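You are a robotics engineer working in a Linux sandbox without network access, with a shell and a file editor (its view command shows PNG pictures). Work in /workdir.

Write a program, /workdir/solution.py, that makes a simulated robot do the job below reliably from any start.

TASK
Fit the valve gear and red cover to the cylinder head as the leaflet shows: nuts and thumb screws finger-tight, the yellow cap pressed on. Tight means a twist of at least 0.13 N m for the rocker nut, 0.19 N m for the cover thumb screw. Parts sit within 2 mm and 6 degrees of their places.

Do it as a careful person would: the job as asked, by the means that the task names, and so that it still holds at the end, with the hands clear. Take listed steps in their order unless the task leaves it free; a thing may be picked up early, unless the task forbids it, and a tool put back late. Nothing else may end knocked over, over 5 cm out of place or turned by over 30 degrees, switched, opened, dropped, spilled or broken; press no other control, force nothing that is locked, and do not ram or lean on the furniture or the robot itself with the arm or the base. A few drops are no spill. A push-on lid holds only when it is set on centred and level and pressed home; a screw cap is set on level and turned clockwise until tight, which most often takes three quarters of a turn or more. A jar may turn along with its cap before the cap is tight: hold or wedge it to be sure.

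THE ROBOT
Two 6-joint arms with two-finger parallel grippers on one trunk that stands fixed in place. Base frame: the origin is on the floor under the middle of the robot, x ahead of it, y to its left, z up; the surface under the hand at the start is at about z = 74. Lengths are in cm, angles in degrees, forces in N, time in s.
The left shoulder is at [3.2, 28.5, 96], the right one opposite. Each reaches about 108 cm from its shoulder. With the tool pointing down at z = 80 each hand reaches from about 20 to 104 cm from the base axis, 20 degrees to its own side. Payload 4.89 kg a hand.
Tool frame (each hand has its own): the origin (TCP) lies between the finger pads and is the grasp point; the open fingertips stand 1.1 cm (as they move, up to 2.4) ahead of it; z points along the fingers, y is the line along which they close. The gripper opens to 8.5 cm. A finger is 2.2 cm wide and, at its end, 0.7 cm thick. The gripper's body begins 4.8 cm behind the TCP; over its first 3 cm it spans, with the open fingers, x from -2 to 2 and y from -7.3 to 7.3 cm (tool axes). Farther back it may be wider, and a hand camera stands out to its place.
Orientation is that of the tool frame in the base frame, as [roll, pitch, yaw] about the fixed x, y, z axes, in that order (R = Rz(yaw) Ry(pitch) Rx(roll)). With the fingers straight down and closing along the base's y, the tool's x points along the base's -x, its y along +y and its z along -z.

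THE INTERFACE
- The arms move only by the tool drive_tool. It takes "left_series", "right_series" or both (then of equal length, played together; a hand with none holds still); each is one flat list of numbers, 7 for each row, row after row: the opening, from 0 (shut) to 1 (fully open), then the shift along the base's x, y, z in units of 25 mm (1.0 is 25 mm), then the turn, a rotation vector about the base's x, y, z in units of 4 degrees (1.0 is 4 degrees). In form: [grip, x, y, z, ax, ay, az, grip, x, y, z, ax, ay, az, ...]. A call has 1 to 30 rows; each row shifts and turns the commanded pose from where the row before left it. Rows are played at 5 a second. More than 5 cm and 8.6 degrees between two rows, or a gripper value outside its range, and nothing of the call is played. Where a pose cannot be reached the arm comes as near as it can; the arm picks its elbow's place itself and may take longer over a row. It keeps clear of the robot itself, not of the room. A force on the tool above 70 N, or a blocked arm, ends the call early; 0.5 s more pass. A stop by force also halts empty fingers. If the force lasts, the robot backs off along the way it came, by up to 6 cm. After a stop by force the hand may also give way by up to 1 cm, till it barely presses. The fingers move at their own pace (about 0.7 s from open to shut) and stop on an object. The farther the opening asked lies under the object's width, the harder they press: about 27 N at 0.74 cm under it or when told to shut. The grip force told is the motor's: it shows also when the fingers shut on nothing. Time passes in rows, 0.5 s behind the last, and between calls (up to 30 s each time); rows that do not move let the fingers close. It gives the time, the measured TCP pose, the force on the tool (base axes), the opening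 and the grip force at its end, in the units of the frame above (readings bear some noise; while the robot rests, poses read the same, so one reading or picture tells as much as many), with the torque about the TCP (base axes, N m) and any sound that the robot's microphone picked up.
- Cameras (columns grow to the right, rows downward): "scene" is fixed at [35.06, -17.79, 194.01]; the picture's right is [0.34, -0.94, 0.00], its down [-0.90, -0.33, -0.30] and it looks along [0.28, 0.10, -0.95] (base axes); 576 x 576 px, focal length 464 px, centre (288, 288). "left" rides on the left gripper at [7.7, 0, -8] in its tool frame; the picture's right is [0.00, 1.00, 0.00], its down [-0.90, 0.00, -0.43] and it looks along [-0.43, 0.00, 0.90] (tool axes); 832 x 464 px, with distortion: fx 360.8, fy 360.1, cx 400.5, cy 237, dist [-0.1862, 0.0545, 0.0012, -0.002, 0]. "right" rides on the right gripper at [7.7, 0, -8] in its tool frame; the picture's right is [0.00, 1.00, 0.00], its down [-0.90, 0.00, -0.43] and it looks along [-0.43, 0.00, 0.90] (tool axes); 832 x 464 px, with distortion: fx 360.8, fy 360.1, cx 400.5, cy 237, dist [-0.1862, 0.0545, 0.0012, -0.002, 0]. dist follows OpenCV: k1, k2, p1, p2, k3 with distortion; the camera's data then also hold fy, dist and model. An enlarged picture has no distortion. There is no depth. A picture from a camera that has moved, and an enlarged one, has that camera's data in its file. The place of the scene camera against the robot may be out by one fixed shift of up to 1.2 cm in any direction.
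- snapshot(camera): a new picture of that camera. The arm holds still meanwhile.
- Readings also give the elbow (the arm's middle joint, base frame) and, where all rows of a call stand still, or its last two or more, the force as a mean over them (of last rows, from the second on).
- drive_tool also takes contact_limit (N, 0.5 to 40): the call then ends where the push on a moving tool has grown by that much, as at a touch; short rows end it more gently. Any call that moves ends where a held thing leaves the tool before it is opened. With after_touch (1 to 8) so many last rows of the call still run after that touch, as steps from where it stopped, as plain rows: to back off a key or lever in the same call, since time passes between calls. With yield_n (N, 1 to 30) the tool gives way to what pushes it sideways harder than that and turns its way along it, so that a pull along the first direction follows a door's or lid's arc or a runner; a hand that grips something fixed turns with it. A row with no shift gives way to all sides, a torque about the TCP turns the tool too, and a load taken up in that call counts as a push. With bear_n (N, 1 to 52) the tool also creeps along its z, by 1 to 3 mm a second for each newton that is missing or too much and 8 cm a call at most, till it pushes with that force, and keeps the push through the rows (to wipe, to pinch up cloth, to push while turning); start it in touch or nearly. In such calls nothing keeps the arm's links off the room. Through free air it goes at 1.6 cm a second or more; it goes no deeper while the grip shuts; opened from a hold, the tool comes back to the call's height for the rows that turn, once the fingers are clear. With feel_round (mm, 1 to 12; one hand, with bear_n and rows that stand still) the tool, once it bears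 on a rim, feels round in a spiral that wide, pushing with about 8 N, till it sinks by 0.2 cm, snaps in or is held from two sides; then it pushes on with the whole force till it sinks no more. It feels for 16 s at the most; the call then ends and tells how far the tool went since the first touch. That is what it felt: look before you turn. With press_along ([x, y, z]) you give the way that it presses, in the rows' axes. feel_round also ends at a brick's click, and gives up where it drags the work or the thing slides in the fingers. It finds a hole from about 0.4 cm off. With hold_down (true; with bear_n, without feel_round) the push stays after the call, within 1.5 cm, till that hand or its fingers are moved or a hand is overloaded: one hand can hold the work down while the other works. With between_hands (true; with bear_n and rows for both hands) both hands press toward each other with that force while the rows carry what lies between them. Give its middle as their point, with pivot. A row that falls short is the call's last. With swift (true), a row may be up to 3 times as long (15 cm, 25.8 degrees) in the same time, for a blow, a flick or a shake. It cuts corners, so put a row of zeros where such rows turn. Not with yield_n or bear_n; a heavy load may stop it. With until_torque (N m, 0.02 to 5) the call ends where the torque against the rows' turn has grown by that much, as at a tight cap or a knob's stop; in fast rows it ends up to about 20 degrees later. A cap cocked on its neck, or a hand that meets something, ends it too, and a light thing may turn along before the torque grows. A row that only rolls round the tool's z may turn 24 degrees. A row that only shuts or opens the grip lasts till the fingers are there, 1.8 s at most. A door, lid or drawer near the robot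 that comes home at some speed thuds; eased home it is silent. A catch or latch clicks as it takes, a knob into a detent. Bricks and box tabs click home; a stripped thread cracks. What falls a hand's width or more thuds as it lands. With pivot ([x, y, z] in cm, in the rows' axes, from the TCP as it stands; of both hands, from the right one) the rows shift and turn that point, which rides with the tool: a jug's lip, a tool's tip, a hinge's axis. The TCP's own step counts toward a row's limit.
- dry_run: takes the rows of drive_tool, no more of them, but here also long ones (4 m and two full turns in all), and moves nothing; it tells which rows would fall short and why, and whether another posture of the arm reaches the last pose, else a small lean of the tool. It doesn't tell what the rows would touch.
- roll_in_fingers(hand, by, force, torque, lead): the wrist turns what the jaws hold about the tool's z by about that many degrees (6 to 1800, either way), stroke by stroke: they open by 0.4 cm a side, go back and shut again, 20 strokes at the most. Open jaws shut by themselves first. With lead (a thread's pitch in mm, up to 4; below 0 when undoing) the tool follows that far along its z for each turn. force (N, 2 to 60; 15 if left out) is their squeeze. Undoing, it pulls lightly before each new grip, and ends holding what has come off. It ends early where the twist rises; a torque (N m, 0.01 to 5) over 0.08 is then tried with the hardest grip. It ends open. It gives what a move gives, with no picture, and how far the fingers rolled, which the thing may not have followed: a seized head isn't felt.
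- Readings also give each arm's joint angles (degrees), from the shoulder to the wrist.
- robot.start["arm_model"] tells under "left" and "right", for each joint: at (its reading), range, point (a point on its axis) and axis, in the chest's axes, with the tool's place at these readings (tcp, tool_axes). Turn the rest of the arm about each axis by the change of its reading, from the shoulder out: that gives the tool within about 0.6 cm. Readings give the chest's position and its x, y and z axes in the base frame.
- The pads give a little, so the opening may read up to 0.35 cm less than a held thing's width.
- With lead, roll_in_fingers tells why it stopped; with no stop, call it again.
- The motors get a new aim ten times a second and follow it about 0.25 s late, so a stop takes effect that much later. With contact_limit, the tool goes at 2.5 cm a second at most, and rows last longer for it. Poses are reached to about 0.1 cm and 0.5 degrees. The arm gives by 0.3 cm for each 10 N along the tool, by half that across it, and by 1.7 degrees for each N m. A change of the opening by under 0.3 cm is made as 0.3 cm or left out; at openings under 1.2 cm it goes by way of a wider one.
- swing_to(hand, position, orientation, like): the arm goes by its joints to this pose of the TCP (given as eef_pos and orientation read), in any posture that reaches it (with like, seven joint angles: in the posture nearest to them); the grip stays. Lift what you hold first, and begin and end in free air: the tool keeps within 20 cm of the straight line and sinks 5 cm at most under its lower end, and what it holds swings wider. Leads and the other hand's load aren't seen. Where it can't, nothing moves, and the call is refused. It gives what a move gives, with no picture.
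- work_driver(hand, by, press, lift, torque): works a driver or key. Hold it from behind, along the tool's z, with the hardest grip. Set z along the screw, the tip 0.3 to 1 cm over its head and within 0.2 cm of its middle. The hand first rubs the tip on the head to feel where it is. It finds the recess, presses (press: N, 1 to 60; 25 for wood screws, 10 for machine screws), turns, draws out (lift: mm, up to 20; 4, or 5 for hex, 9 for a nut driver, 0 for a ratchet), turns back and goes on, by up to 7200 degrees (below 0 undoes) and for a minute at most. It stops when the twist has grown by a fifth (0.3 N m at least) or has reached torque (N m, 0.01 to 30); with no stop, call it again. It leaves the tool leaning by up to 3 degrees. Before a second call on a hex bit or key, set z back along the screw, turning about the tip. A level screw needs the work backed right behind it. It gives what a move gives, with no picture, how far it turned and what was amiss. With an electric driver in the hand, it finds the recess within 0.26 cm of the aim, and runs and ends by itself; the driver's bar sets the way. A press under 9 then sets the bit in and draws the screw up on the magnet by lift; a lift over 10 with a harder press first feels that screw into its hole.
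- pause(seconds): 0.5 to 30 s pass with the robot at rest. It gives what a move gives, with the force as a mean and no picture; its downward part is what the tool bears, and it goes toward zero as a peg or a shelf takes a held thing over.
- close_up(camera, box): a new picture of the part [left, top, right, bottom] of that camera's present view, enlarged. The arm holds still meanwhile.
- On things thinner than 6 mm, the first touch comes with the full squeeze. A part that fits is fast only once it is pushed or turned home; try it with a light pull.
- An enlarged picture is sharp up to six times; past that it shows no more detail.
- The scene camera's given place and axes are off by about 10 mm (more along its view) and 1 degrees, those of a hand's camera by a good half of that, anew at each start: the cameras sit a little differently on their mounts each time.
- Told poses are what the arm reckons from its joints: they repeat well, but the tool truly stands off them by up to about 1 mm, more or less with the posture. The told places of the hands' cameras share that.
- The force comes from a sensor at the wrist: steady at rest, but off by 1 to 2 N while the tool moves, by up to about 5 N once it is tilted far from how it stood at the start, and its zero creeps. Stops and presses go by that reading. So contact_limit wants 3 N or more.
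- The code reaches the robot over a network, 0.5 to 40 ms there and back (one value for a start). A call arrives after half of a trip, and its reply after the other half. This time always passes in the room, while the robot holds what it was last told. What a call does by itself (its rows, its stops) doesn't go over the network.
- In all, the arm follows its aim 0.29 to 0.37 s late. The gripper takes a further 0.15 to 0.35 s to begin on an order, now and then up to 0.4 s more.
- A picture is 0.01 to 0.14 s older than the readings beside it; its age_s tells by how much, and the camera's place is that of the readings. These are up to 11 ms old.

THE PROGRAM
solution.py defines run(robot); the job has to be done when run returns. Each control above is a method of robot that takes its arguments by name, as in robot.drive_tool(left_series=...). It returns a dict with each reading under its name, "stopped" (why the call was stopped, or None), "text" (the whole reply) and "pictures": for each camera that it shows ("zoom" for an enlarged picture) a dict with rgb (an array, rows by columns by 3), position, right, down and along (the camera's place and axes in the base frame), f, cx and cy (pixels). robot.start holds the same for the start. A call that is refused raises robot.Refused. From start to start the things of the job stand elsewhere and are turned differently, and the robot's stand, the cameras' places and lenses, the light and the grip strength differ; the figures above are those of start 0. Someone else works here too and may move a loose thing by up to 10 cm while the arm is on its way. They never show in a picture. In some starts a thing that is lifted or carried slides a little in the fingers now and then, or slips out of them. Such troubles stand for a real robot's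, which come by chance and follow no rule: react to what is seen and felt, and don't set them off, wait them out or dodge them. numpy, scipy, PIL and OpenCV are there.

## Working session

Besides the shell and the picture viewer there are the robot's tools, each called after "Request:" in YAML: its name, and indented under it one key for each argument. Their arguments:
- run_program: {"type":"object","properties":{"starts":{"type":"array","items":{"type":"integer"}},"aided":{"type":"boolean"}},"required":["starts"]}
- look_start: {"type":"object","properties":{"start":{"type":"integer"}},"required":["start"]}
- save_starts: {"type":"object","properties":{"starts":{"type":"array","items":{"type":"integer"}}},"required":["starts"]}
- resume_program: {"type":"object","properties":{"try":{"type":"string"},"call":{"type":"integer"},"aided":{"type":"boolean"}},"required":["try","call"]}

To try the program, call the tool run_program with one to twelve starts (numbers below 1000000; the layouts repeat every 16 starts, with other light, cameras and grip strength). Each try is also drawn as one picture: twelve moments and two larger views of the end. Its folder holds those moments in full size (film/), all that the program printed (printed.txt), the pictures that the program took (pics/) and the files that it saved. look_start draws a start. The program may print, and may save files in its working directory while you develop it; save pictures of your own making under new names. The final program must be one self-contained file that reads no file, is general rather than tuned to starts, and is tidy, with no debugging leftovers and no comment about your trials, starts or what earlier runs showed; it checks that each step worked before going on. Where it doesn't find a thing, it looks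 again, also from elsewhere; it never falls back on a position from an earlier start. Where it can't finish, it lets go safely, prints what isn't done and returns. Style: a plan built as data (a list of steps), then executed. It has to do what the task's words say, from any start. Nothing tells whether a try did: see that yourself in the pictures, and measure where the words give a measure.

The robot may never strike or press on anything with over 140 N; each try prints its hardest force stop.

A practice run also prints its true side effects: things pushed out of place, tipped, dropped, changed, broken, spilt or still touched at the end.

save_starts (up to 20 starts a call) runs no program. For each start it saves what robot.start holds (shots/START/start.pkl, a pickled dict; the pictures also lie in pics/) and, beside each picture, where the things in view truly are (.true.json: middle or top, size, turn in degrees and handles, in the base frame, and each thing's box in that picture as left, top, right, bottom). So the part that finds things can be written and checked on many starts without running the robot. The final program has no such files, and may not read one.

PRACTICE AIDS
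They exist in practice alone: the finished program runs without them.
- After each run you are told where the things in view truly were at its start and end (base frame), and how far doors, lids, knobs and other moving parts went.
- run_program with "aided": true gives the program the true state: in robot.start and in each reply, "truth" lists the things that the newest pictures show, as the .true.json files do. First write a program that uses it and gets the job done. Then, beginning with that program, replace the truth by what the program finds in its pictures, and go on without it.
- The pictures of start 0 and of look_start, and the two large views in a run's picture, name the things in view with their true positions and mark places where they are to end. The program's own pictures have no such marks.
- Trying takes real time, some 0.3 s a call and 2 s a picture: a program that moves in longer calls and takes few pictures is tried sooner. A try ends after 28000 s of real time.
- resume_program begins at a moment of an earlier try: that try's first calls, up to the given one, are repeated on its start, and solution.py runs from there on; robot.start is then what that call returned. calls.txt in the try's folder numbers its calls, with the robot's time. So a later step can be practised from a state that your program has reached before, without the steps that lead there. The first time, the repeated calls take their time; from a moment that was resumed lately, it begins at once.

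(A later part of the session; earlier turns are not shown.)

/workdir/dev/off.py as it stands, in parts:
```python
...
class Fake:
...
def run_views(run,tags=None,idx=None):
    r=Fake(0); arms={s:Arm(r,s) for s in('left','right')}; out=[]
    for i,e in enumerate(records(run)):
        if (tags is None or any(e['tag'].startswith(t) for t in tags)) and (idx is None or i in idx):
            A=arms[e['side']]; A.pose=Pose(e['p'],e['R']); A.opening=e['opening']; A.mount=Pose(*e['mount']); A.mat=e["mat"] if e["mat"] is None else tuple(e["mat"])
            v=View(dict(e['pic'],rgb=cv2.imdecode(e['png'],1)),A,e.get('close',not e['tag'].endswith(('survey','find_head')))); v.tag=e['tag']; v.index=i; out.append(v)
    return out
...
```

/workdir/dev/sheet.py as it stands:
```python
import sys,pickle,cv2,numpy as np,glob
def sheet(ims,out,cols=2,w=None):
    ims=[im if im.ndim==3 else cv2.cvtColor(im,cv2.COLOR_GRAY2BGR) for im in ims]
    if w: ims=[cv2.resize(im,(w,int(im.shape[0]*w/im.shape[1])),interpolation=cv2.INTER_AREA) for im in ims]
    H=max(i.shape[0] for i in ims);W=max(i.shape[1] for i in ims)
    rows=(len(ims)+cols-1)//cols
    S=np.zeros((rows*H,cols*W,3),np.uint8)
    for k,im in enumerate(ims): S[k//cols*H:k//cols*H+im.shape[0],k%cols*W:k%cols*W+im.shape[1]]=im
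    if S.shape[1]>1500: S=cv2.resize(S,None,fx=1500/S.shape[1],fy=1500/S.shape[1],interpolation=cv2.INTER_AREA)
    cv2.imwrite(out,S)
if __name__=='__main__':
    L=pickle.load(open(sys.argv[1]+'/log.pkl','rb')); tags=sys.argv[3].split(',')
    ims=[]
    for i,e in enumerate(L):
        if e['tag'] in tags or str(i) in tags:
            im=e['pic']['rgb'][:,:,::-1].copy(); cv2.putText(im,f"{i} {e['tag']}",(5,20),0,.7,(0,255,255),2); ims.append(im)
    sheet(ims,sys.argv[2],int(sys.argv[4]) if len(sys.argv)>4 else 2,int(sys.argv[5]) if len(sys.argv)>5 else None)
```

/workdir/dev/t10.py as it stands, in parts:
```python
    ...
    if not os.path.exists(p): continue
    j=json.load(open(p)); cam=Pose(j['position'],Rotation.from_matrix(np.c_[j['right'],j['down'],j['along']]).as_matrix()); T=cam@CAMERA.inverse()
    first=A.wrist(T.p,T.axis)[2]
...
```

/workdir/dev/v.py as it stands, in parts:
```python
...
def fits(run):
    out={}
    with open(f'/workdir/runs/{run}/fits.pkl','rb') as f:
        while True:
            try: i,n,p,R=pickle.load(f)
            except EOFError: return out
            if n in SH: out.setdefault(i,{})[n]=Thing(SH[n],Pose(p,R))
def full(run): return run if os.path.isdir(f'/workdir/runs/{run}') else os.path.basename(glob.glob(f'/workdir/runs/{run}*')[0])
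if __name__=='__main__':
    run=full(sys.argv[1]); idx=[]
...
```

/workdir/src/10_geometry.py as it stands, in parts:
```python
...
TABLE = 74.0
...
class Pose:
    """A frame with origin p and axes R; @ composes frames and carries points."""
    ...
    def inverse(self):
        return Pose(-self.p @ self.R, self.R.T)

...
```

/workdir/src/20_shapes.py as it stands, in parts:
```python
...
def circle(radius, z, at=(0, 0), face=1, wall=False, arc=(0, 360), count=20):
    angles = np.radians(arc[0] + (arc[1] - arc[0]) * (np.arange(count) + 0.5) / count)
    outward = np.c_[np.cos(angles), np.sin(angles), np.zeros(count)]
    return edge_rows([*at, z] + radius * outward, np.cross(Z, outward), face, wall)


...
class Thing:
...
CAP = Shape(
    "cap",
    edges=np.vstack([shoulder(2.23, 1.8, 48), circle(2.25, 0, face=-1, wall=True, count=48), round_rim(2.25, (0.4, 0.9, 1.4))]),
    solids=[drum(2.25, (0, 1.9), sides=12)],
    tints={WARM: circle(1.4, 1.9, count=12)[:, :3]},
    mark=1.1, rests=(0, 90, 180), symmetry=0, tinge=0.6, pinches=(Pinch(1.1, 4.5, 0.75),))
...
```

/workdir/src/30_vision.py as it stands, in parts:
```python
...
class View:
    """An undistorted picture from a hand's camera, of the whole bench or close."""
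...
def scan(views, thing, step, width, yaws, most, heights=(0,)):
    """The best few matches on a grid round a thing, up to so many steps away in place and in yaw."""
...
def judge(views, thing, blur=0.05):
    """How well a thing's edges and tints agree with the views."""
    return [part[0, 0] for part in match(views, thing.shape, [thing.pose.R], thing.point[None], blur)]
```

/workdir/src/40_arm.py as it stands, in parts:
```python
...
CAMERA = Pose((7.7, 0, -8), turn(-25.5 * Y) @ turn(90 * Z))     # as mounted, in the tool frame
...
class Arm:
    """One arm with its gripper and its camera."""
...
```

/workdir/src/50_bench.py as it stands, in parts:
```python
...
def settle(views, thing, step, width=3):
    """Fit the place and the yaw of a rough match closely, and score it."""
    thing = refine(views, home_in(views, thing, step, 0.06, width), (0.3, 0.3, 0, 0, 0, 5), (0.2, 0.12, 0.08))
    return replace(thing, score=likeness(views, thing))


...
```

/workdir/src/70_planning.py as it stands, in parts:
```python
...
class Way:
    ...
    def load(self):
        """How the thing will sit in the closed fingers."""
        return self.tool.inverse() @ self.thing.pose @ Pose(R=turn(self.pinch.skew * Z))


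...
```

View /workdir/view/a.png

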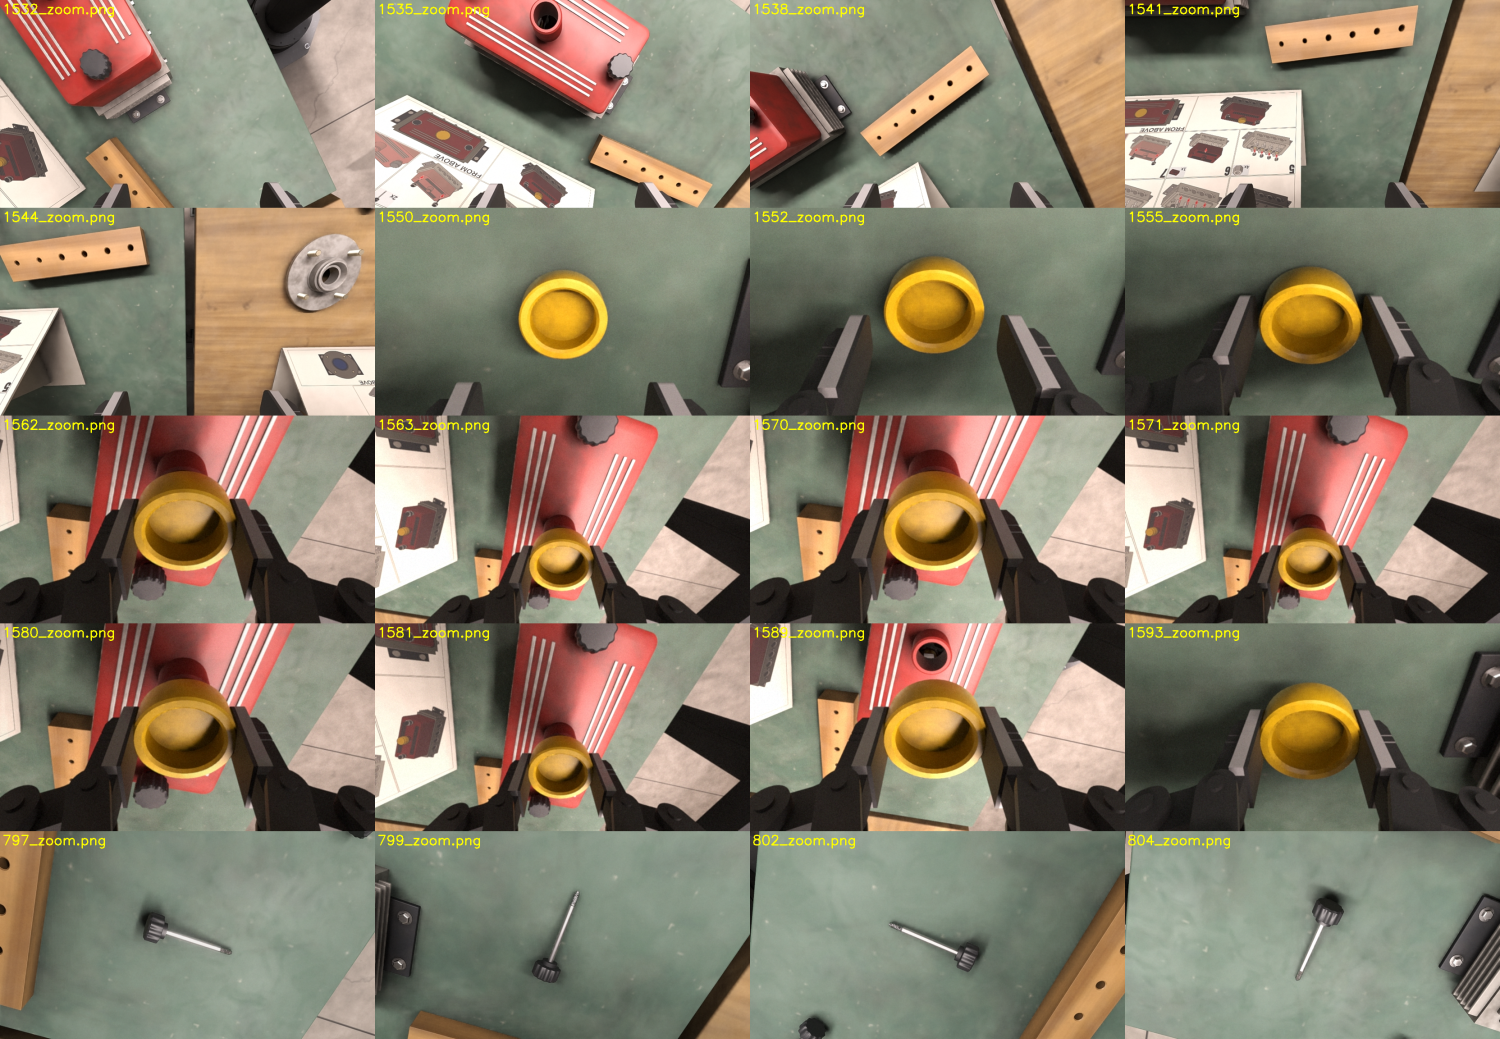

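```bash
cd /workdir; export OMP_NUM_THREADS=1 OPENBLAS_NUM_THREADS=1; sed -n '/^COLLAR = /,/^NUT/p' src/20*; cat dev/side.py; cat rs.sh; cd dev; cat > t11.py <<'EOF'
from off import *
from v import fits
def pv(run,n,side,opening=5.4):
    j=json.load(open(f'/workdir/runs/{run}/pics/{n}_zoom.json')); j['rgb']=cv2.imread(f'/workdir/runs/{run}/pics/{n}_zoom.png')[:,:,::-1].copy()
    A=Arm(Fake(4),side); cam=Pose(j['position'],Rotation.from_matrix(np.c_[j['right'],j['down'],j['along']]).as_matrix()); A.pose=cam@CAMERA.inverse(); A.opening=opening; A.mat=(0,0)
    return View(j,A,True)
RS=np.arange(1.55,2.2,.05)
def prof(v,t): return np.array([judge([v],Thing(replace(CAP,edges=circle(r,1.9,count=40)),t.pose),.06)[0] for r in RS])
if __name__=='__main__':
    print(RS)
    for n in (1550,1552,1555):
        v=pv('035_start136',n,'right'); t=Thing(CAP,Pose((*v.arm.pose.p[:2],TABLE)))
        t=settle([v],scan([v],t,.1,12,0,1)[0],.06,1); print(n,t.point,'%.2f'%t.score,prof(v,t))
    for run in ('034_start120','034_start122','034_start123','032_start111','032_start116'):
        F=fits(run); idx=[i for i in F if 'cap' in F[i]]
        for v in run_views(run,idx=idx):
            if v.tag.endswith(':sight'): print(run,v.index,'up  ',prof(v,F[v.index]['cap']))
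EOF
python t11.py
```

```text
COLLAR = Shape(
    "collar",
    edges=np.vstack([round_rim(1.0, (0.25, 0.5, 0.75))] + [rows for face in (1, -1) for rows in (
        circle(1.0, 0.5 + 0.41 * face, face=face, wall=True, count=28),
        circle(0.56, 0.5 + 0.5 * face, face=face), circle(0.45, 0.5 + 0.37 * face, face=face))]),
    solids=[drum(1.0, (0, 1.0), sides=12)],
    tints={WARM: circle(0.76, 0.95, count=12)[:, :3]},
    mark=0.6, rests=(0, 90), symmetry=0, tinge=0.6,
    pinches=(Pinch(0.6, 2.0, 0.38), Pinch(0.5, 1.0, 0.6, (Z, -Z)), Pinch(0.5, 2.15, 0.6, ASLANT)))

NUT = Shape(

_lu=Fitter.line_up
def _line_up(self,arm,step):
    h=_lu(self,arm,step)
    if step.shape is SCREW:
        other=next(a for a in self.arms if a is not arm); point=self.seats(step)[0].p+7.8*Z
        pose=other.aimed(point,52,pointing_down(-100*other.sign,-38))
        if other.slack(pose)>0:
            with suppress(Trouble):
                self.follow(other,pose); v=other.look(point,5)
                t=arm.held; _trace('   SIDE',v.index,'tip',t.pose.p,'axis',t.pose.axis,'cover',self.bench.head.pose.p,self.bench.head.pose.yaw); print('side',v.index,end=' ')
    return h
Fitter.line_up=_line_up
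_wd=Fitter.withdraw
def _withdraw(self):
    a=self.arms[1]; a.robot.snapshot(camera='right'); a.robot.snapshot(camera='scene')
    print([(t['name'],t.get('centre',t.get('middle'))) for t in TRUTH[0] or [] if 'cap' in t['name'] or 'cover' in t['name']]); _wd(self)
Fitter.withdraw=_withdraw
#!/bin/bash
# rs.sh RUN STEP [UNTIL] [extra files]: build solution.py to resume at that step
cd /workdir; f=runs/$1/state_$(printf %02d $2).pkl
python - <<E > /tmp/resume.py
import base64
print('RESUME=%r'%base64.b64encode(open('$f','rb').read()).decode()); print('UNTIL=${3:-99}')
E
grep -h "==== step $2 " runs/$1/trace.txt || tail -1 runs/$1/printed.txt
./mk.sh dev/dbg.py /tmp/resume.py "${@:4}"
[1.55 1.6  1.65 1.7  1.75 1.8  1.85 1.9  1.95 2.   2.05 2.1  2.15 2.2 ]
1550 [ 66.41 -27.53  75.1 ] 1.02 [0.48 0.52 0.54 0.56 0.58 0.58 0.59 0.6  0.61 0.68 0.74 0.78 0.82 0.82]
1552 [ 66.88 -27.6   75.1 ] 0.95 [0.32 0.3  0.33 0.34 0.34 0.36 0.31 0.29 0.33 0.41 0.46 0.51 0.57 0.6 ]
1555 [ 67.3  -27.67  75.1 ] 0.92 [0.14 0.15 0.13 0.16 0.16 0.16 0.15 0.24 0.28 0.34 0.39 0.42 0.47 0.5 ]
034_start120 162 up   [-0.01 -0.   -0.01 -0.01 -0.01 -0.01 -0.    0.06  0.28  0.61  0.87  0.92  0.91  0.87]
034_start120 163 up   [0.05 0.05 0.06 0.06 0.06 0.06 0.06 0.07 0.18 0.47 0.71 0.78 0.79 0.75]
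034_start120 164 up   [-0.02 -0.    0.02  0.04  0.04  0.07  0.12  0.25  0.51  0.7   0.8   0.81  0.81  0.8 ]
034_start122 177 up   [-0.01 -0.01 -0.01 -0.   -0.   -0.   -0.    0.03  0.21  0.59  0.85  0.89  0.88  0.85]
034_start122 178 up   [0.02 0.02 0.03 0.04 0.05 0.05 0.05 0.05 0.16 0.49 0.76 0.82 0.83 0.79]
034_start122 179 up   [0.16 0.16 0.14 0.13 0.1  0.08 0.06 0.05 0.15 0.51 0.75 0.8  0.77 0.7 ]
034_start123 183 up   [-0.02 -0.02 -0.02 -0.03 -0.02 -0.01 -0.    0.06  0.28  0.55  0.81  0.91  0.92  0.92]
034_start123 184 up   [0.1  0.1  0.11 0.12 0.14 0.13 0.11 0.1  0.17 0.45 0.75 0.85 0.86 0.79]
034_start123 185 up   [0.11 0.13 0.15 0.16 0.17 0.18 0.17 0.15 0.14 0.39 0.72 0.84 0.83 0.75]
034_start123 209 up   [0.02 0.01 0.01 0.01 0.   0.01 0.01 0.02 0.12 0.57 0.85 0.93 0.93 0.91]
034_start123 210 up   [0.06 0.07 0.07 0.08 0.08 0.08 0.09 0.08 0.17 0.5  0.82 0.88 0.85 0.77]
034_start123 211 up   [0.05 0.04 0.03 0.03 0.04 0.02 0.01 0.01 0.11 0.42 0.74 0.82 0.83 0.75]
032_start111 159 up   [ 0.02  0.01  0.01  0.   -0.01 -0.01 -0.    0.09  0.31  0.64  0.86  0.94  0.93  0.89]
032_start111 160 up   [-0.01 -0.02 -0.02 -0.01 -0.01 -0.01 -0.01  0.    0.23  0.65  0.87  0.9   0.85  0.8 ]
032_start111 161 up   [-0.04 -0.02 -0.04 -0.05 -0.06 -0.07 -0.09 -0.04  0.12  0.64  0.87  0.92  0.86  0.71]
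032_start116 199 up   [0.01 0.   0.01 0.01 0.01 0.01 0.01 0.04 0.24 0.57 0.84 0.93 0.94 0.9 ]
032_start116 200 up   [-0.    0.    0.01  0.01  0.02  0.02  0.02  0.02  0.09  0.45  0.81  0.9   0.86  0.81]
032_start116 201 up   [-0.02 -0.02 -0.02 -0.02 -0.03 -0.05 -0.05 -0.04  0.01  0.39  0.76  0.87  0.85  0.78]
```

```bash
cd /workdir; ls; ls dev; cat src/60_robot.py
```

```text
__pycache__
dev
mk.sh
pics
rs.sh
runs
shots
solution.py
src
src_bak_026
src_bak_028
src_bak_032
src_bak_034
src_bak_035
start0
tr.sh
view
agree.py
base0.py
cases.py
cramp.py
crop.py
dbg.py
drop.py
e1.py
e2.py
e3.py
e4.py
e5.py
e6.py
e7.py
e8.py
e9.py
ed.py
ex.py
fit0.py
flip.py
geo0.py
ik.py
kin.py
mc.py
mem.py
mkscrew.py
mont.py
mr.py
o1.py
o10.py
o11.py
o12.py
o2.py
o3.py
o4.py
o5.py
o6.py
o7.py
o8.py
o9.py
off.py
p1.py
pk.py
prof.pkl
q.py
q2.py
redo.py
rodlook.py
rx.py
sc.py
scramble.py
screws.pkl
self.py
sheet.py
si2.py
side.py
sl.py
slip.py
slips.py
st.py
sv.py
sw.py
sw2.py
sw3.py
sw4.py
sw5.py
sw6.py
sw7.py
t1.py
t10.py
t11.py
t2.py
t3.py
t4.py
t5.py
t6.py
t7.py
t8.py
t9.py
tr.py
tr2.py
tw.py
v.py
# ---------------------------------------------------------------- moving about and looking round

OVERVIEWS = ((54, 24, -25), (54, 5, 0), (44, 14, 0), (64, 14, -10))          # x, y and yaw, for the left arm
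CALIBRATION_VIEWS = (                                                        # yaw, tilt, distance, sideways
    (0, 0, 34, 0), (0, 0, 28, 10), (0, -25, 26, 0), (0, 0, 26, -10), (35, 10, 28, 0), (80, -15, 26, 7), (125, 0, 24, 0),
    (60, 20, 30, -7), (0, 0, 21, 0), (-45, 20, 24, 0), (-90, 0, 34, -8), (-135, -10, 26, 5), (-175, 0, 22, 0))
SURVEYS = (                                                                  # x, y, yaw, tilt, distance
    ((46, 12, 0, 15, 40), (46, 38, 0, 15, 40), (68, 38, 0, 15, 40), (68, 12, 0, 15, 40), (88, 12, 0, 8, 40), (88, 38, 0, 8, 40)),
    ((46, 6, 20, 5, 34), (46, 32, -20, 5, 34), (64, 44, -40, 10, 34), (62, 16, 60, 15, 34), (76, 4, 30, 25, 34),
     (80, 26, -30, 20, 34), (92, 20, 0, 0, 40), (90, 44, 0, 0, 40)))


class Scout:
    """Moves the arms about the bench, clear of all that is known, and finds things."""

    def __init__(self, robot):
        self.robot = robot
        self.arms = [Arm(robot, "left"), Arm(robot, "right")]
        self.bench = Bench()
        self.surveys = 0

    # ---- travel

    def clearance(self, arm, margin=1.5):
        """A test of whether the hand and its load stand clear in a pose."""
        obstacles, points = self.bench.obstacles(), gripper_skin(round(max(arm.opening, arm.asked), 1))
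        if arm.load:
            points = np.vstack([points, arm.load.skin])

        def clear(pose):
            body = arm.body(pose, points)
            return arm.slack(pose) >= 0 and body[:, 2].min() > TABLE + margin and obstacles.gaps(body).min() > margin
        return clear

    def low_way(self, arm, goal):
        """The first part of the way to a high goal: it rises only where it must, so a load cannot fall far."""
        clear, poses = self.clearance(arm), [arm.aim]
        ahead = 3 * unit((goal.p - arm.aim.p) * (1, 1, 0) + 1e-9)
        while poses[-1].p[2] < goal.p[2] - 2 and arm.slack(poses[-1].raised(2)) >= 0:
            level = arm.between(poses[-1], goal.raised(poses[-1].p[2] - goal.p[2]), 2.0)
            poses += takewhile(lambda pose: clear(pose) and clear(pose.shifted(ahead)), level)
            poses.append(poses[-1].raised(2 * (arm.slack(poses[-1].raised(2)) >= 0)))
        return poses[1:]

    def route(self, arm, goal):
        """The lowest way up, across and down to the goal that keeps the hand and its load clear.

        If there is no straight one, the hand goes by the arm's own side and rolls there, upright.
        """
        clear = self.clearance(arm)

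        def climb(pose, height):
            """Straight up as far as the arm reaches, and the rest of the way toward the shoulder."""
            top = pose
            while top.p[2] < height - 0.05 and arm.slack(top.raised(min(1, height - top.p[2]))) >= 0:
                top = top.raised(min(1, height - top.p[2]))
            inner = top.raised(height - top.p[2])
            for _ in range(20):
                if arm.slack(inner) < 0:
                    inner = inner.shifted(unit((arm.shoulder - inner.p) * (1, 1, 0)))
            return top, inner

        for detour, extra in product((False, True), span(0, 30, 2)):
            height = (min if detour else max)(arm.aim.p[2], goal.p[2]) + extra
            start, end = (climb(pose, max(height, pose.p[2])) for pose in (arm.aim, goal))
            upright = [arm.rolled(np.array([50, 25 * arm.sign, inner.p[2]]), -Z, arm.roll(inner)) for _, inner in (start, end)]
            stops = [*start, *upright * detour, *end[::-1]]
            if all(clear(pose) for a, b in zip(stops, stops[1:]) for pose in arm.between(a, b, 2.0)):
                return stops
        arm.balked.append(goal)
        raise Trouble(f"the {arm.side} arm finds no clear way")

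    def travel(self, arm, goal):
        """Take a hand to a pose in free air. The other arm makes room first."""
        for other in self.arms:
            if other is not arm and np.linalg.norm(other.pose.p - self.parking(other).p) > 2:
                self.follow(other, self.parking(other))
        self.follow(arm, goal)

    def follow(self, arm, goal):
        if arm.load and not arm.drive(self.low_way(arm, goal)):
            raise Trouble(f"the {arm.side} arm did not get through ({arm.stopped})")
        for stop in self.route(arm, goal) + [goal]:
            if stop.p[2] < min(arm.aim.p[2] - 1, 92):
                arm.go(stop, step=1.0, contact_limit=10)
            elif np.linalg.norm(stop.p - arm.aim.p) > 0.15 or not np.allclose(stop.R, arm.aim.R, atol=0.002):
                arm.go(stop, step=3.0 if arm.load else 4.5)

    @staticmethod
    def parking(arm):
        return Pose((42, 56 * arm.sign, 110), pointing_down(0))

    def can_stand(self, arm, pose, margin=2.5):
        body = arm.body(pose, gripper_skin(FULL_OPENING))
        return arm.slack(pose) > 0.5 and self.bench.obstacles().gaps(body).min() > margin

    # ---- finding the head, and calibrating on it

    def find_head(self):
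        for (x, y, yaw), arm in product(OVERVIEWS, self.arms):
            self.travel(arm, Pose((x, y * arm.sign, 114), pointing_down(yaw * arm.sign)))
            view = arm.look()
            arm.mat = view.mat_chroma()
            guesses = search([view], HEAD, 0, tinted([view], HEAD, ((45, 92), (-30, 30)), 0.6), 0.6, 8)
            head = max((home_in([view], guess, 0.3, 0.15, 5) for guess in guesses), key=lambda thing: thing.score)
            head = refine([view], head, (1, 1, 0.7, 0, 0, 3), (0.4, 0.3, 0.2))
            if judge([view], head, 0.15)[0] > 0.45:
                self.bench.head = head
                self.bench.things.append(head)
                return
        raise Trouble("the cylinder head was not found")

    def calibrate(self, arm):
        """Find how the camera sits on the hand, from views of the head from all sides."""
        head = self.bench.head
        for farther in (0, 4):
            arm.mount, views = CAMERA, []
            for yaw, tilt, distance, sideways in CALIBRATION_VIEWS:
                axes = pointing_down(yaw * arm.sign, tilt)
                pose = arm.aimed(head.point + Z + sideways * arm.sign * axes[:, 1], distance + farther, axes)
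                if self.can_stand(arm, pose):
                    self.travel(arm, pose)
                    views.append(arm.look(head.point + Z, 17))
                    if arm.mat is None:
                        arm.mat = arm.look().mat_chroma()
            if views and fit_mount(views, head):
                return
        raise Trouble(f"the {arm.side} camera could not be calibrated")

    # ---- finding the parts

    def lookout(self, arm, point, yaw, tilt, distance):
        """A pose high over the bench from which the camera sees a point, leaning outward if need be."""
        for less in range(0, 60, 4):
            pose = arm.aimed(point, distance + less / 4, pointing_down(yaw, tilt - less))
            pose = pose.raised(max(0, (98 if self.bench.loose(LEAFLET) else 104) - pose.p[2]))
            if self.can_stand(arm, pose):
                return pose
        return None

    def survey(self):
        """Look over the whole bench with both cameras, from other places than last time."""
        views = []
        for arm in sorted(self.arms, key=lambda arm: abs(arm.pose.p[1])):
            for x, y, yaw, tilt, distance in SURVEYS[self.surveys % len(SURVEYS)]:
                if pose := self.lookout(arm, np.array([x, y * arm.sign, TABLE]), yaw * arm.sign, tilt, distance):
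                    self.travel(arm, pose)
                    if arm.asked < FULL_OPENING:
                        arm.set_opening(FULL_OPENING)
                    views.append(arm.look())
        self.surveys += 1
        self.bench.take_stock(views)
        self.seek_tumbled(self.bench.hiding_places(views))
        self.bench.add_clutter(views, 0.75, 2, 3)

    def seek_tumbled(self, places):
        """Look closely for lacking parts that have tumbled or lean on something; weak finds wait for better ones."""
        weak = []
        for place, shapes in places:
            shapes = list(filter(self.bench.lacking, shapes))
            views = self.look_round(place, shapes) if shapes else []
            if len(views) > 1:
                finds = [find for shape in shapes for find in self.bench.recognise(views, place, shape)]
                self.bench.admit(views, finds, 0.85)
                weak += [(find, views) for find in finds]
        for find, views in sorted(weak, key=lambda pair: -pair[0].score):
            self.bench.admit(views, [find], 0.6)

    def look_round(self, place, shapes):
        """Views of a place from all sides that leave room for these shapes, without what is known."""
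        point = (place.min(0) + place.max(0)) / 2 + Z
        size = max(np.ptp(place, axis=0).max() + 4, *(2.2 * shape.radius for shape in shapes))
        arm, views = max(self.arms, key=lambda arm: arm.sign * point[1]), []
        for yaw in (110, 20, -70, -160):
            if pose := self.lookout(arm, point, yaw * arm.sign, -4, 32):
                self.travel(arm, pose)
                views.append(arm.look(point, size).without(self.bench.things, 0.1))
        return views

    def get_ready(self):
        """Find the head, calibrate both cameras on it, and find the parts."""
        self.find_head()
        for arm in self.arms:
            self.calibrate(arm)
        while self.surveys < 3 and any(self.bench.lacking(shape) for shape in STOCK):
            self.survey()
```

```bash
cd /workdir; cat src/80_fitter.py
```

```text
# ---------------------------------------------------------------- fitting the parts

def swung(view, screw):
    """A held screw, swung within the plane in which it is seen until it ends where its shaft does."""
    swings, normal = span(-60, 60, 1), unit(np.cross(screw.point - view.camera.p, screw.pose.axis))
    turns = [turn(swing * normal) @ screw.pose.R for swing in swings]
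    own, beyond = (match([view], shape, turns, screw.point[None], 0.08)[0][:, 0] for shape in (SCREW, PAST_TIP))
    axes = turns[np.argmax(own - 0.4 * np.maximum(beyond, 0) - 0.02 * np.sqrt(np.abs(swings)))]
    return screw.moved(Pose(screw.point - SCREW.mark * axes[:, 2], axes))


def sight_load(arm):
    """See how the load sits in the fingers, where it may have slid, twisted or swung."""
    held, view = arm.held, arm.look_at(arm.held, 1.0)
    shape, (across, closing, along) = ROD_TIP if held.shape is PUSHROD else held.shape, arm.pose.R.T
    slender, step = shape in (ROD_TIP, SCREW), yaw_step(shape, 0.1)
    angles = [step * k for k in range(-22, 23) if abs(step * k) < 28 and (abs(k) <= 12 or shape is ROD_TIP)]
    turns = [turn(twist * along + swing * closing) @ held.pose.R
             for twist in (angles if shape in (ROCKER, COVER, SCREW) else [0]) for swing in angles]
    slides = np.zeros(1) if shape is ROD_TIP else span(-0.6, 0.6, 0.1)
    spots, spokes = held.point + slides[:, None] * across, np.vstack(shape.solids) - shape.mark * Z
    sweeps = np.array([np.linalg.norm(spokes @ (axes - held.pose.R).T, axis=1).max() for axes in turns])
    scores = match([view], shape, turns, spots, 0.04 if shape is ROD_TIP else 0.08)[0]
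    k, j = np.unravel_index(np.argmax(scores - 0.15 * np.sqrt(np.hypot(sweeps[:, None], slides))), scores.shape)
    seen = Thing(shape, Pose(spots[j] - shape.mark * turns[k][:, 2], turns[k]))
    if arm.pinch is SCREW.pinches[0]:
        seen = swung(view, seen)
    spread = (0.1, 0.1, 0.02, *[2 if slender else 0.7] * 3)
    seen = refine([view], seen, spread, (0.15, 0.1, 0.06), turn_onto(Z, unit(seen.point - view.camera.p)))
    if shape is not ROD_TIP or judge([view], seen, 0.04)[0] > 0.42:
        arm.load = held.moved(arm.pose.inverse() @ seen.pose)


class Fitter(Scout):
    """Picks up the parts and fits them."""

    begun = None                    # the step whose part was last carried toward its seat
    rolled = 0                      # how far that part has been turned

    @property
    def snapped(self):
        """Whether the cap was heard to snap home, and not to pop off again."""
        return any(arm.heard.rfind("snap") > arm.heard.rfind("pop") for arm in self.arms)

    # ---- picking up

    def sight(self, arm, thing, reach):
        """Look at a loose thing once more, and better its pose."""
        if thing.shape is PUSHROD and thing.tilt < 1:
            return self.sight_rod(arm, thing)
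        view, steps = arm.look_at(thing, reach + 0.7), round(reach / 0.1)
        views = [view.without(self.bench.others(thing), 0.1)]
        if views[0].showing(thing) < 0.6 * view.showing(thing):         # something else stands before it
            return
        seen = settle(views, scan(views, thing, 0.1, steps, steps if thing.usual else 3, 1)[0], 0.06, 1)
        if seen.score < (0.5 if thing.usual else 0.38) or thing.strayed > 2:
            self.bench.doubted.append(thing)
            raise Trouble(f"a {thing.shape.name} is not where it was")
        shift, thing.pose = np.abs(seen.corners - thing.corners).max(), seen.pose
        if shift > 0.8:
            thing.strayed += 1
            raise Moved(f"a {thing.shape.name} lies a little elsewhere")

    def sight_rod(self, arm, rod):
        """A standing pushrod mirrors the wood, so it is placed by its block."""
        block = self.bench.loose(BLOCK)[0]
        seen = settle([arm.look(rod.pose @ (3 * Z), 14)], block, 0.15)
        if seen.score < 0.35:
            raise Trouble("the pushrod block is not where it was")
        rod.pose = seen.pose @ block.pose.inverse() @ rod.pose
        block.pose = seen.pose

    def take(self, way):
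        arm, thing, pinch = way.arm, way.thing, way.pinch
        hold, squared = thing.pose.inverse() @ way.tool, way.load.R
        arm.set_opening(pinch.opening)
        self.travel(arm, way.tool.raised(LOOK))
        self.sight(arm, thing, 1.2)
        arm.go((thing.pose @ hold).raised(2.5), 0.5, contact_limit=8)
        self.sight(arm, thing, 0.5)
        tool = thing.pose @ hold
        arm.trim(tool.raised(2.5))
        if arm.feel_down(tool.p[2], 0.3) and arm.pose.p[2] > tool.p[2] + 0.25:
            raise Trouble(f"the fingers touched something on their way to a {thing.shape.name}")
        arm.drive([arm.aim])
        self.sight(arm, thing, 0.3)
        if not arm.close_on(pinch):
            raise Trouble(f"the fingers did not close on the {thing.shape.name}")
        self.bench.things.remove(thing)
        load = arm.pose.inverse() @ thing.pose
        load = load.turned(squared @ load.R.T, load @ pinch.point)
        arm.load = thing.moved(load.shifted(-(load @ pinch.point) * Y))
        arm.go(arm.aim.raised(4), 1.5, rest=0)

    # ---- setting down

    def let_go(self, arm):
        """Open the fingers and lift them off the load; gives the thing as it was left."""
        thing, arm.load = arm.held, None
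        self.bench.things.append(thing)
        arm.set_opening(arm.opening + 0.9)
        arm.go(arm.aim.raised(5), 1.5)
        return thing

    def set_aside(self, arm, poses):
        """Put the load down on the mat in one of these poses; tells whether there was a way to."""
        goal = best_placing(arm, arm.load.pose, arm.pinch, hovering(arm.load.shape, poses), 75, self.bench.obstacles())[1]
        if goal:
            self.begun, tool = None, goal @ arm.load.pose.inverse()
            self.travel(arm, tool.raised(LOOK))
            arm.feel_down(tool.p[2] + 2.5, 0.5)
            sight_load(arm)
            arm.feel_down(tool.p[2] - 1.5)
            thing = self.let_go(arm)
            thing.pose = thing.toppled().pose
        return bool(goal)

    def way_to_fit(self, step, thing, pose):
        """How a thing that lay in this pose could be taken when its step comes, or None."""
        if pose is thing.pose and self.bench.burdened(thing):
            return None
        others = self.bench.others(thing)
        if step.shape in (SCREW, CAP):
            others = [other.moved(self.bench.head.pose) if other.shape is COVER else other for other in others]
        return best_way(self.arms, thing.moved(pose), self.seats(step), step.steepest, Obstacles(others), fitting=True)

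    def make_way(self, step, things):
        """Move or right one of the things so that it can be taken for the step, or else a part that lies beside them."""
        gaps = {other: Obstacles(things).gaps(other.skin, 8).min() for other in self.bench.others(*things)
                if other.shape in PARTS and not other.seat and (other.shape is not PUSHROD or other.tilt > 1)}
        for thing in things + sorted((other for other in gaps if gaps[other] < 6), key=gaps.get):
            for tilt in [] if self.bench.burdened(thing) else release_tilts(thing):
                poses = [pose for pose in free_poses(self.bench, thing, tilt)
                         if thing in gaps or tilt != thing.shape.rests[0] or self.way_to_fit(step, thing, pose)]
                goals = hovering(thing.shape, poses)
                if way := best_way(self.arms, thing, goals, 70, self.bench.obstacles(thing), fitting=False):
                    self.take(way)
                    if not self.set_aside(way.arm, poses):
                        raise Moved(f"the {thing.shape.name} is not held as it should be")
                    return True
        return False

    # ---- putting in place

    def sight_work(self, arm, point):
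        """Better the pose of the head, as this camera sees it from here."""
        work = self.bench.work
        hiding = [thing for thing in self.bench.things if thing.seat and work.shape is HEAD]
        view = arm.look(point, 16).without(hiding + ([arm.held] if arm.load else []), 0.15)
        seen = refine([view], work, (0.15, 0.15, 0, 0, 0, 0.3), (0.2, 0.1, 0.06, 0.04))
        if judge([view], seen, 0.1)[0] > 0.25:
            self.bench.place_work(seen.pose)

    def seats(self, step):
        return spins(step.shape, (self.bench.head.pose @ Pose(step.seat)).raised(step.proud))

    def best_seat(self, arm, step):
        goal = best_placing(arm, arm.load.pose, arm.pinch, self.seats(step), step.steepest + 12, self.bench.obstacles())[1]
        if not goal:
            raise Trouble(f"the {step.shape.name} cannot be fitted as it is held")
        return goal

    def sight_held_rod(self, arm, step):
        """A pushrod mirrors the ground under it, so it stands out only over the rim of the deck."""
        rim = self.bench.head.pose @ (-6.5, np.clip(step.seat[1], -4.8, 4.8), 4.5)
        tool = Pose(rim, self.best_seat(arm, step).R) @ arm.load.pose.inverse()
        if self.clearance(arm)(tool):
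            self.travel(arm, tool)
            sight_load(arm)

    def line_up(self, arm, step):
        """Bring the load straight over its seat. Gives the tool's height with the load at rest there."""
        if step.shape is PUSHROD:
            self.sight_held_rod(arm, step)
        goal, hover = self.best_seat(arm, step), step.entry - step.proud + 1.6
        self.travel(arm, (goal @ arm.load.pose.inverse()).raised(hover))
        for _ in range(3):
            if step.shape is not PUSHROD:
                sight_load(arm)
            self.sight_work(arm, goal.p + step.entry * Z)
            held = arm.held
            goal = min(self.seats(step), key=lambda seat: np.linalg.norm(turn_vector(seat.R @ held.pose.R.T)))
            if step.shape.symmetry < 90:
                goal = Pose(goal.p, turn_onto(held.pose.axis, Z) @ held.pose.R)
            tool = goal @ arm.load.pose.inverse()
            if step.shape not in (PUSHROD, SCREW) and lean(tool) > 5:
                raise Moved(f"the {step.shape.name} has swung in the fingers")
            arm.trim(tool.raised(hover))
            if np.abs(arm.held.corners - held.corners).max() < 0.35:
                break
        return tool.p[2]

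    def insert(self, arm, step):
        """Lower the load until it rests where it should, feeling for the way in if it stands on a rim."""
        for _ in range(3):
            height = self.line_up(arm, step)
            hover = arm.aim
            arm.feel_down(height - 0.7)
            if arm.pose.p[2] > height + 0.3:
                arm.bear(8, 1, feel_round=3)
                arm.feel_down(height - 0.7)
            excess = arm.pose.p[2] - height
            if self.snapped or abs(excess) < step.leeway:
                return
            arm.go(arm.aim.raised(hover.p[2] - arm.aim.p[2]), 0.5)
            if step.shape is NUT and excess < -0.5:         # its thread takes only from below
                arm.load.pose @= Pose(1.4 * Z, turn(180 * X))
                raise Moved("the nut is upside down")
        raise Trouble(f"the {step.shape.name} does not go into its place")

    def grip_in_place(self, step, thing):
        """Come straight down round a part that rests on its seat. Gives the arm, if it has got hold of it."""
        pinch, seats = step.shape.pinches[0], self.seats(step)
        hold = Pose((pinch.height + finger_reach(pinch.width) - min(pinch.drop, 0.7)) * Z, pointing_down(0))
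        options = [(*best_placing(arm, hold.inverse(), pinch, seats, 2, self.bench.obstacles(thing)), arm) for arm in self.arms]
        _, seat, arm = min(options, key=lambda option: option[0])
        if not seat:
            raise Trouble(f"the seat of the {step.shape.name} cannot be reached")
        arm.set_opening(pinch.opening)
        self.travel(arm, (seat @ hold).raised(4))
        self.sight_work(arm, seat.p + step.entry * Z)
        tool = Pose(self.seats(step)[0].p, seat.R) @ hold
        arm.trim(tool.raised(4))
        if arm.feel_down(tool.p[2], 0.3) and arm.pose.p[2] > tool.p[2] + 0.25 or not arm.close_on(pinch):
            arm.go(arm.aim.raised(5), 1.5)
            return None
        self.bench.things = self.bench.others(thing)
        arm.load = Thing(step.shape, hold.inverse())
        return arm

    def inspect(self, arm, thing, step, felt=False):
        """See that a part sits in its place, and note it as fitted; one that was felt there need not show well."""
        thing.pose = self.bench.head.pose @ Pose(step.seat)
        view = arm.look_at(thing).without(self.bench.others(thing), 0)
        turns = [turn(yaw * Z) @ thing.pose.R for yaw in span(-30, 30, 2)]
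        seen = best_poses([view], thing.shape, turns, thing.point + grid(*[(-0.1, 0, 0.1)] * 2, [0]), 0.15, 1)[0]
        seen = refine([view], seen, (0.05, 0.05, 0, 0, 0, 2), (0.12, 0.08))
        shows = likeness([view], seen) > (0.55 if thing.usual else 0.38)
        if shows and thing.shape is ROCKER and abs(wrap(seen.pose.yaw - thing.pose.yaw)) > 4:
            thing.pose, self.begun = seen.pose, None
            raise Moved("the rocker sits askew")
        if not (shows or felt):
            raise Trouble(f"the {step.shape.name} does not show in its place")
        thing.seat = Pose(step.seat)

    # ---- the ways to finish a part that the hand holds on its seat; each gives the arm and the part

    def leave(self, arm, step):
        return arm, self.let_go(arm)

    def tighten(self, arm, step):
        """Roll the part between the fingers until it has run down its thread and is tight."""
        if lean(arm.pose) > 3 and not (arm := self.grip_in_place(step, self.let_go(arm))):
            raise Trouble(f"the {step.shape.name} does not stand in its hole")
        thing, arm.load = arm.held, None
        self.bench.things.append(thing)
        for _ in range(3):
            self.rolled += arm.roll_by(1800, torque=step.twist, lead=step.lead)
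            if tight := "twist" in arm.stopped and self.rolled > 1440:
                break
        arm.go(arm.aim.raised(5), 1.5)
        if not tight:
            raise Trouble(f"the {step.shape.name} does not run down tight")
        return arm, thing

    def press(self, arm, step):
        """Push the cap with the shut fingertips until it snaps home."""
        thing = self.let_go(arm)
        arm.set_opening(0)
        arm.feel_down(arm.pose.p[2] - 5)
        arm.bear(32, 3)
        if not self.snapped:
            arm.bear(48, 3)
        arm.go(arm.aim.raised(4), 1.5)
        arm.set_opening(FULL_OPENING)
        if not self.snapped:
            raise Trouble("the cap did not snap home")
        return arm, thing

    # ---- what a step of the plan does; each tells whether the step is done

    def fit(self, step):
        """Take one of the loose parts and fit it, or bring one to where it can be taken."""
        seat = self.seats(step)[0]
        if self.begun is step and (arm := self.grip_in_place(step, None)):
            self.inspect(*step.finish(self, arm, step), step, felt=True)
            return True
        self.begun, self.rolled = None, 0
        things = sorted(self.bench.loose(step.shape), key=lambda thing: np.linalg.norm(thing.point - seat.p))
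        if not things:
            raise Trouble(f"no {step.shape.name} is in sight")
        for thing in things:
            if way := self.way_to_fit(step, thing, thing.pose):
                self.take(replace(way, thing=thing))
                self.begun = step
                self.insert(way.arm, step)
                self.inspect(*step.finish(self, way.arm, step), step)
                return True
        if not self.make_way(step, things):
            self.bench.doubted += things
            raise Trouble(f"there is no way to take a {step.shape.name}")
        return False

    def lay_ready(self, step):
        """Move those parts that the fitted cover would be in the way of."""
        if self.bench.lacking(step.shape):
            raise Trouble(f"a {step.shape.name} is not in sight")
        return not any(self.make_way(step, [thing]) for thing in self.bench.loose(step.shape)
                       if not self.way_to_fit(step, thing, thing.pose))

    def free_hands(self):
        """Get both hands empty and clear of the bench."""
        for arm in self.arms:
            if arm.pose.p[2] < 95:
                arm.move(arm.aim.raised(6), 1.5, rest=2)
            if arm.load:
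                sight_load(arm)
                if not any(self.set_aside(arm, free_poses(self.bench, arm.held, tilt)) for tilt in release_tilts(arm.held)):
                    raise Trouble(f"there is no room to put the {arm.load.shape.name} down")

    def carry_out(self, step):
        """Do a step; after any trouble, free the hands, look again and try anew."""
        trouble, last_survey = None, self.surveys + 6
        for _ in takewhile(lambda _: self.surveys < last_survey, range(14)):
            try:
                if trouble:
                    self.free_hands()
                    if not isinstance(trouble, Moved):
                        self.survey()
                trouble = None
                if step.do(self, step):
                    return
            except Trouble as error:
                print(f"Trying again: {error}.")
                trouble = error
                for arm in self.arms:
                    arm.mishaps.append(arm.aim)
        raise Trouble(f"the {step.shape.name} took too many tries")

    def withdraw(self):
        """Leave the hands empty and well clear; a load that finds no free patch is lowered where it is."""
        for arm in self.arms:
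            with suppress(Trouble, self.robot.Refused):
                self.free_hands()
            with suppress(Trouble, self.robot.Refused):
                if arm.load:
                    arm.feel_down(TABLE)
                    self.let_go(arm)
                self.follow(arm, self.parking(arm))


# ---------------------------------------------------------------- the plan

@dataclass
class Step:
    shape: Shape
    seat: tuple                 # where its foot ends, in the head's frame
    entry: float                # how far over the seat it comes to its hole or stud
    finish: Callable = Fitter.leave
    steepest: float = 2         # how far the tool may lean when it sets the part in
    proud: float = 0.0          # how far over the seat it rests until it is screwed or pressed home
    leeway: float = 0.3         # how near to that it has to come before the fingers let go
    twist: float = 0.0
    lead: float = 0.0           # mm a turn
    do: Callable = Fitter.fit


CLOSING = (
    [Step(SCREW, (0, y, 0), 7.5, Fitter.tighten, steepest=45, proud=0.65, twist=0.28, lead=1.0) for y in BOSSES]
    + [Step(CAP, (0, 0, 8.55), 1.25, Fitter.press, proud=0.2)])
PLAN = (
    [Step(PUSHROD, (HOLE_X, y, -4.4), 4.4, steepest=55, leeway=1.5) for y in STATIONS]
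    + [Step(ROCKER, (STUD_X, y, 2.5), 3.35) for y in STATIONS]
    + [Step(COLLAR, (STUD_X, y, 4.0), 1.85) for y in STATIONS]
    + [Step(NUT, (STUD_X, y, 5.0), 0.85, Fitter.tighten, proud=0.72, twist=0.2, lead=1.25) for y in STATIONS]
    + [replace(step, do=Fitter.lay_ready) for step in CLOSING[1:]]
    + [Step(COVER, (0, 0, 0), 6.5)]
    + CLOSING)


def run(robot):
    fitter, steps = Fitter(robot), list(PLAN)
    try:
        fitter.get_ready()
        while steps:
            fitter.carry_out(steps[0])
            steps.pop(0)
        print("All parts are fitted.")
    except (Trouble, robot.Refused) as trouble:
        print(f"Stopped: {trouble}. Not fitted: {', '.join(step.shape.name for step in steps if step.do is Fitter.fit)}.")
    fitter.withdraw()
```

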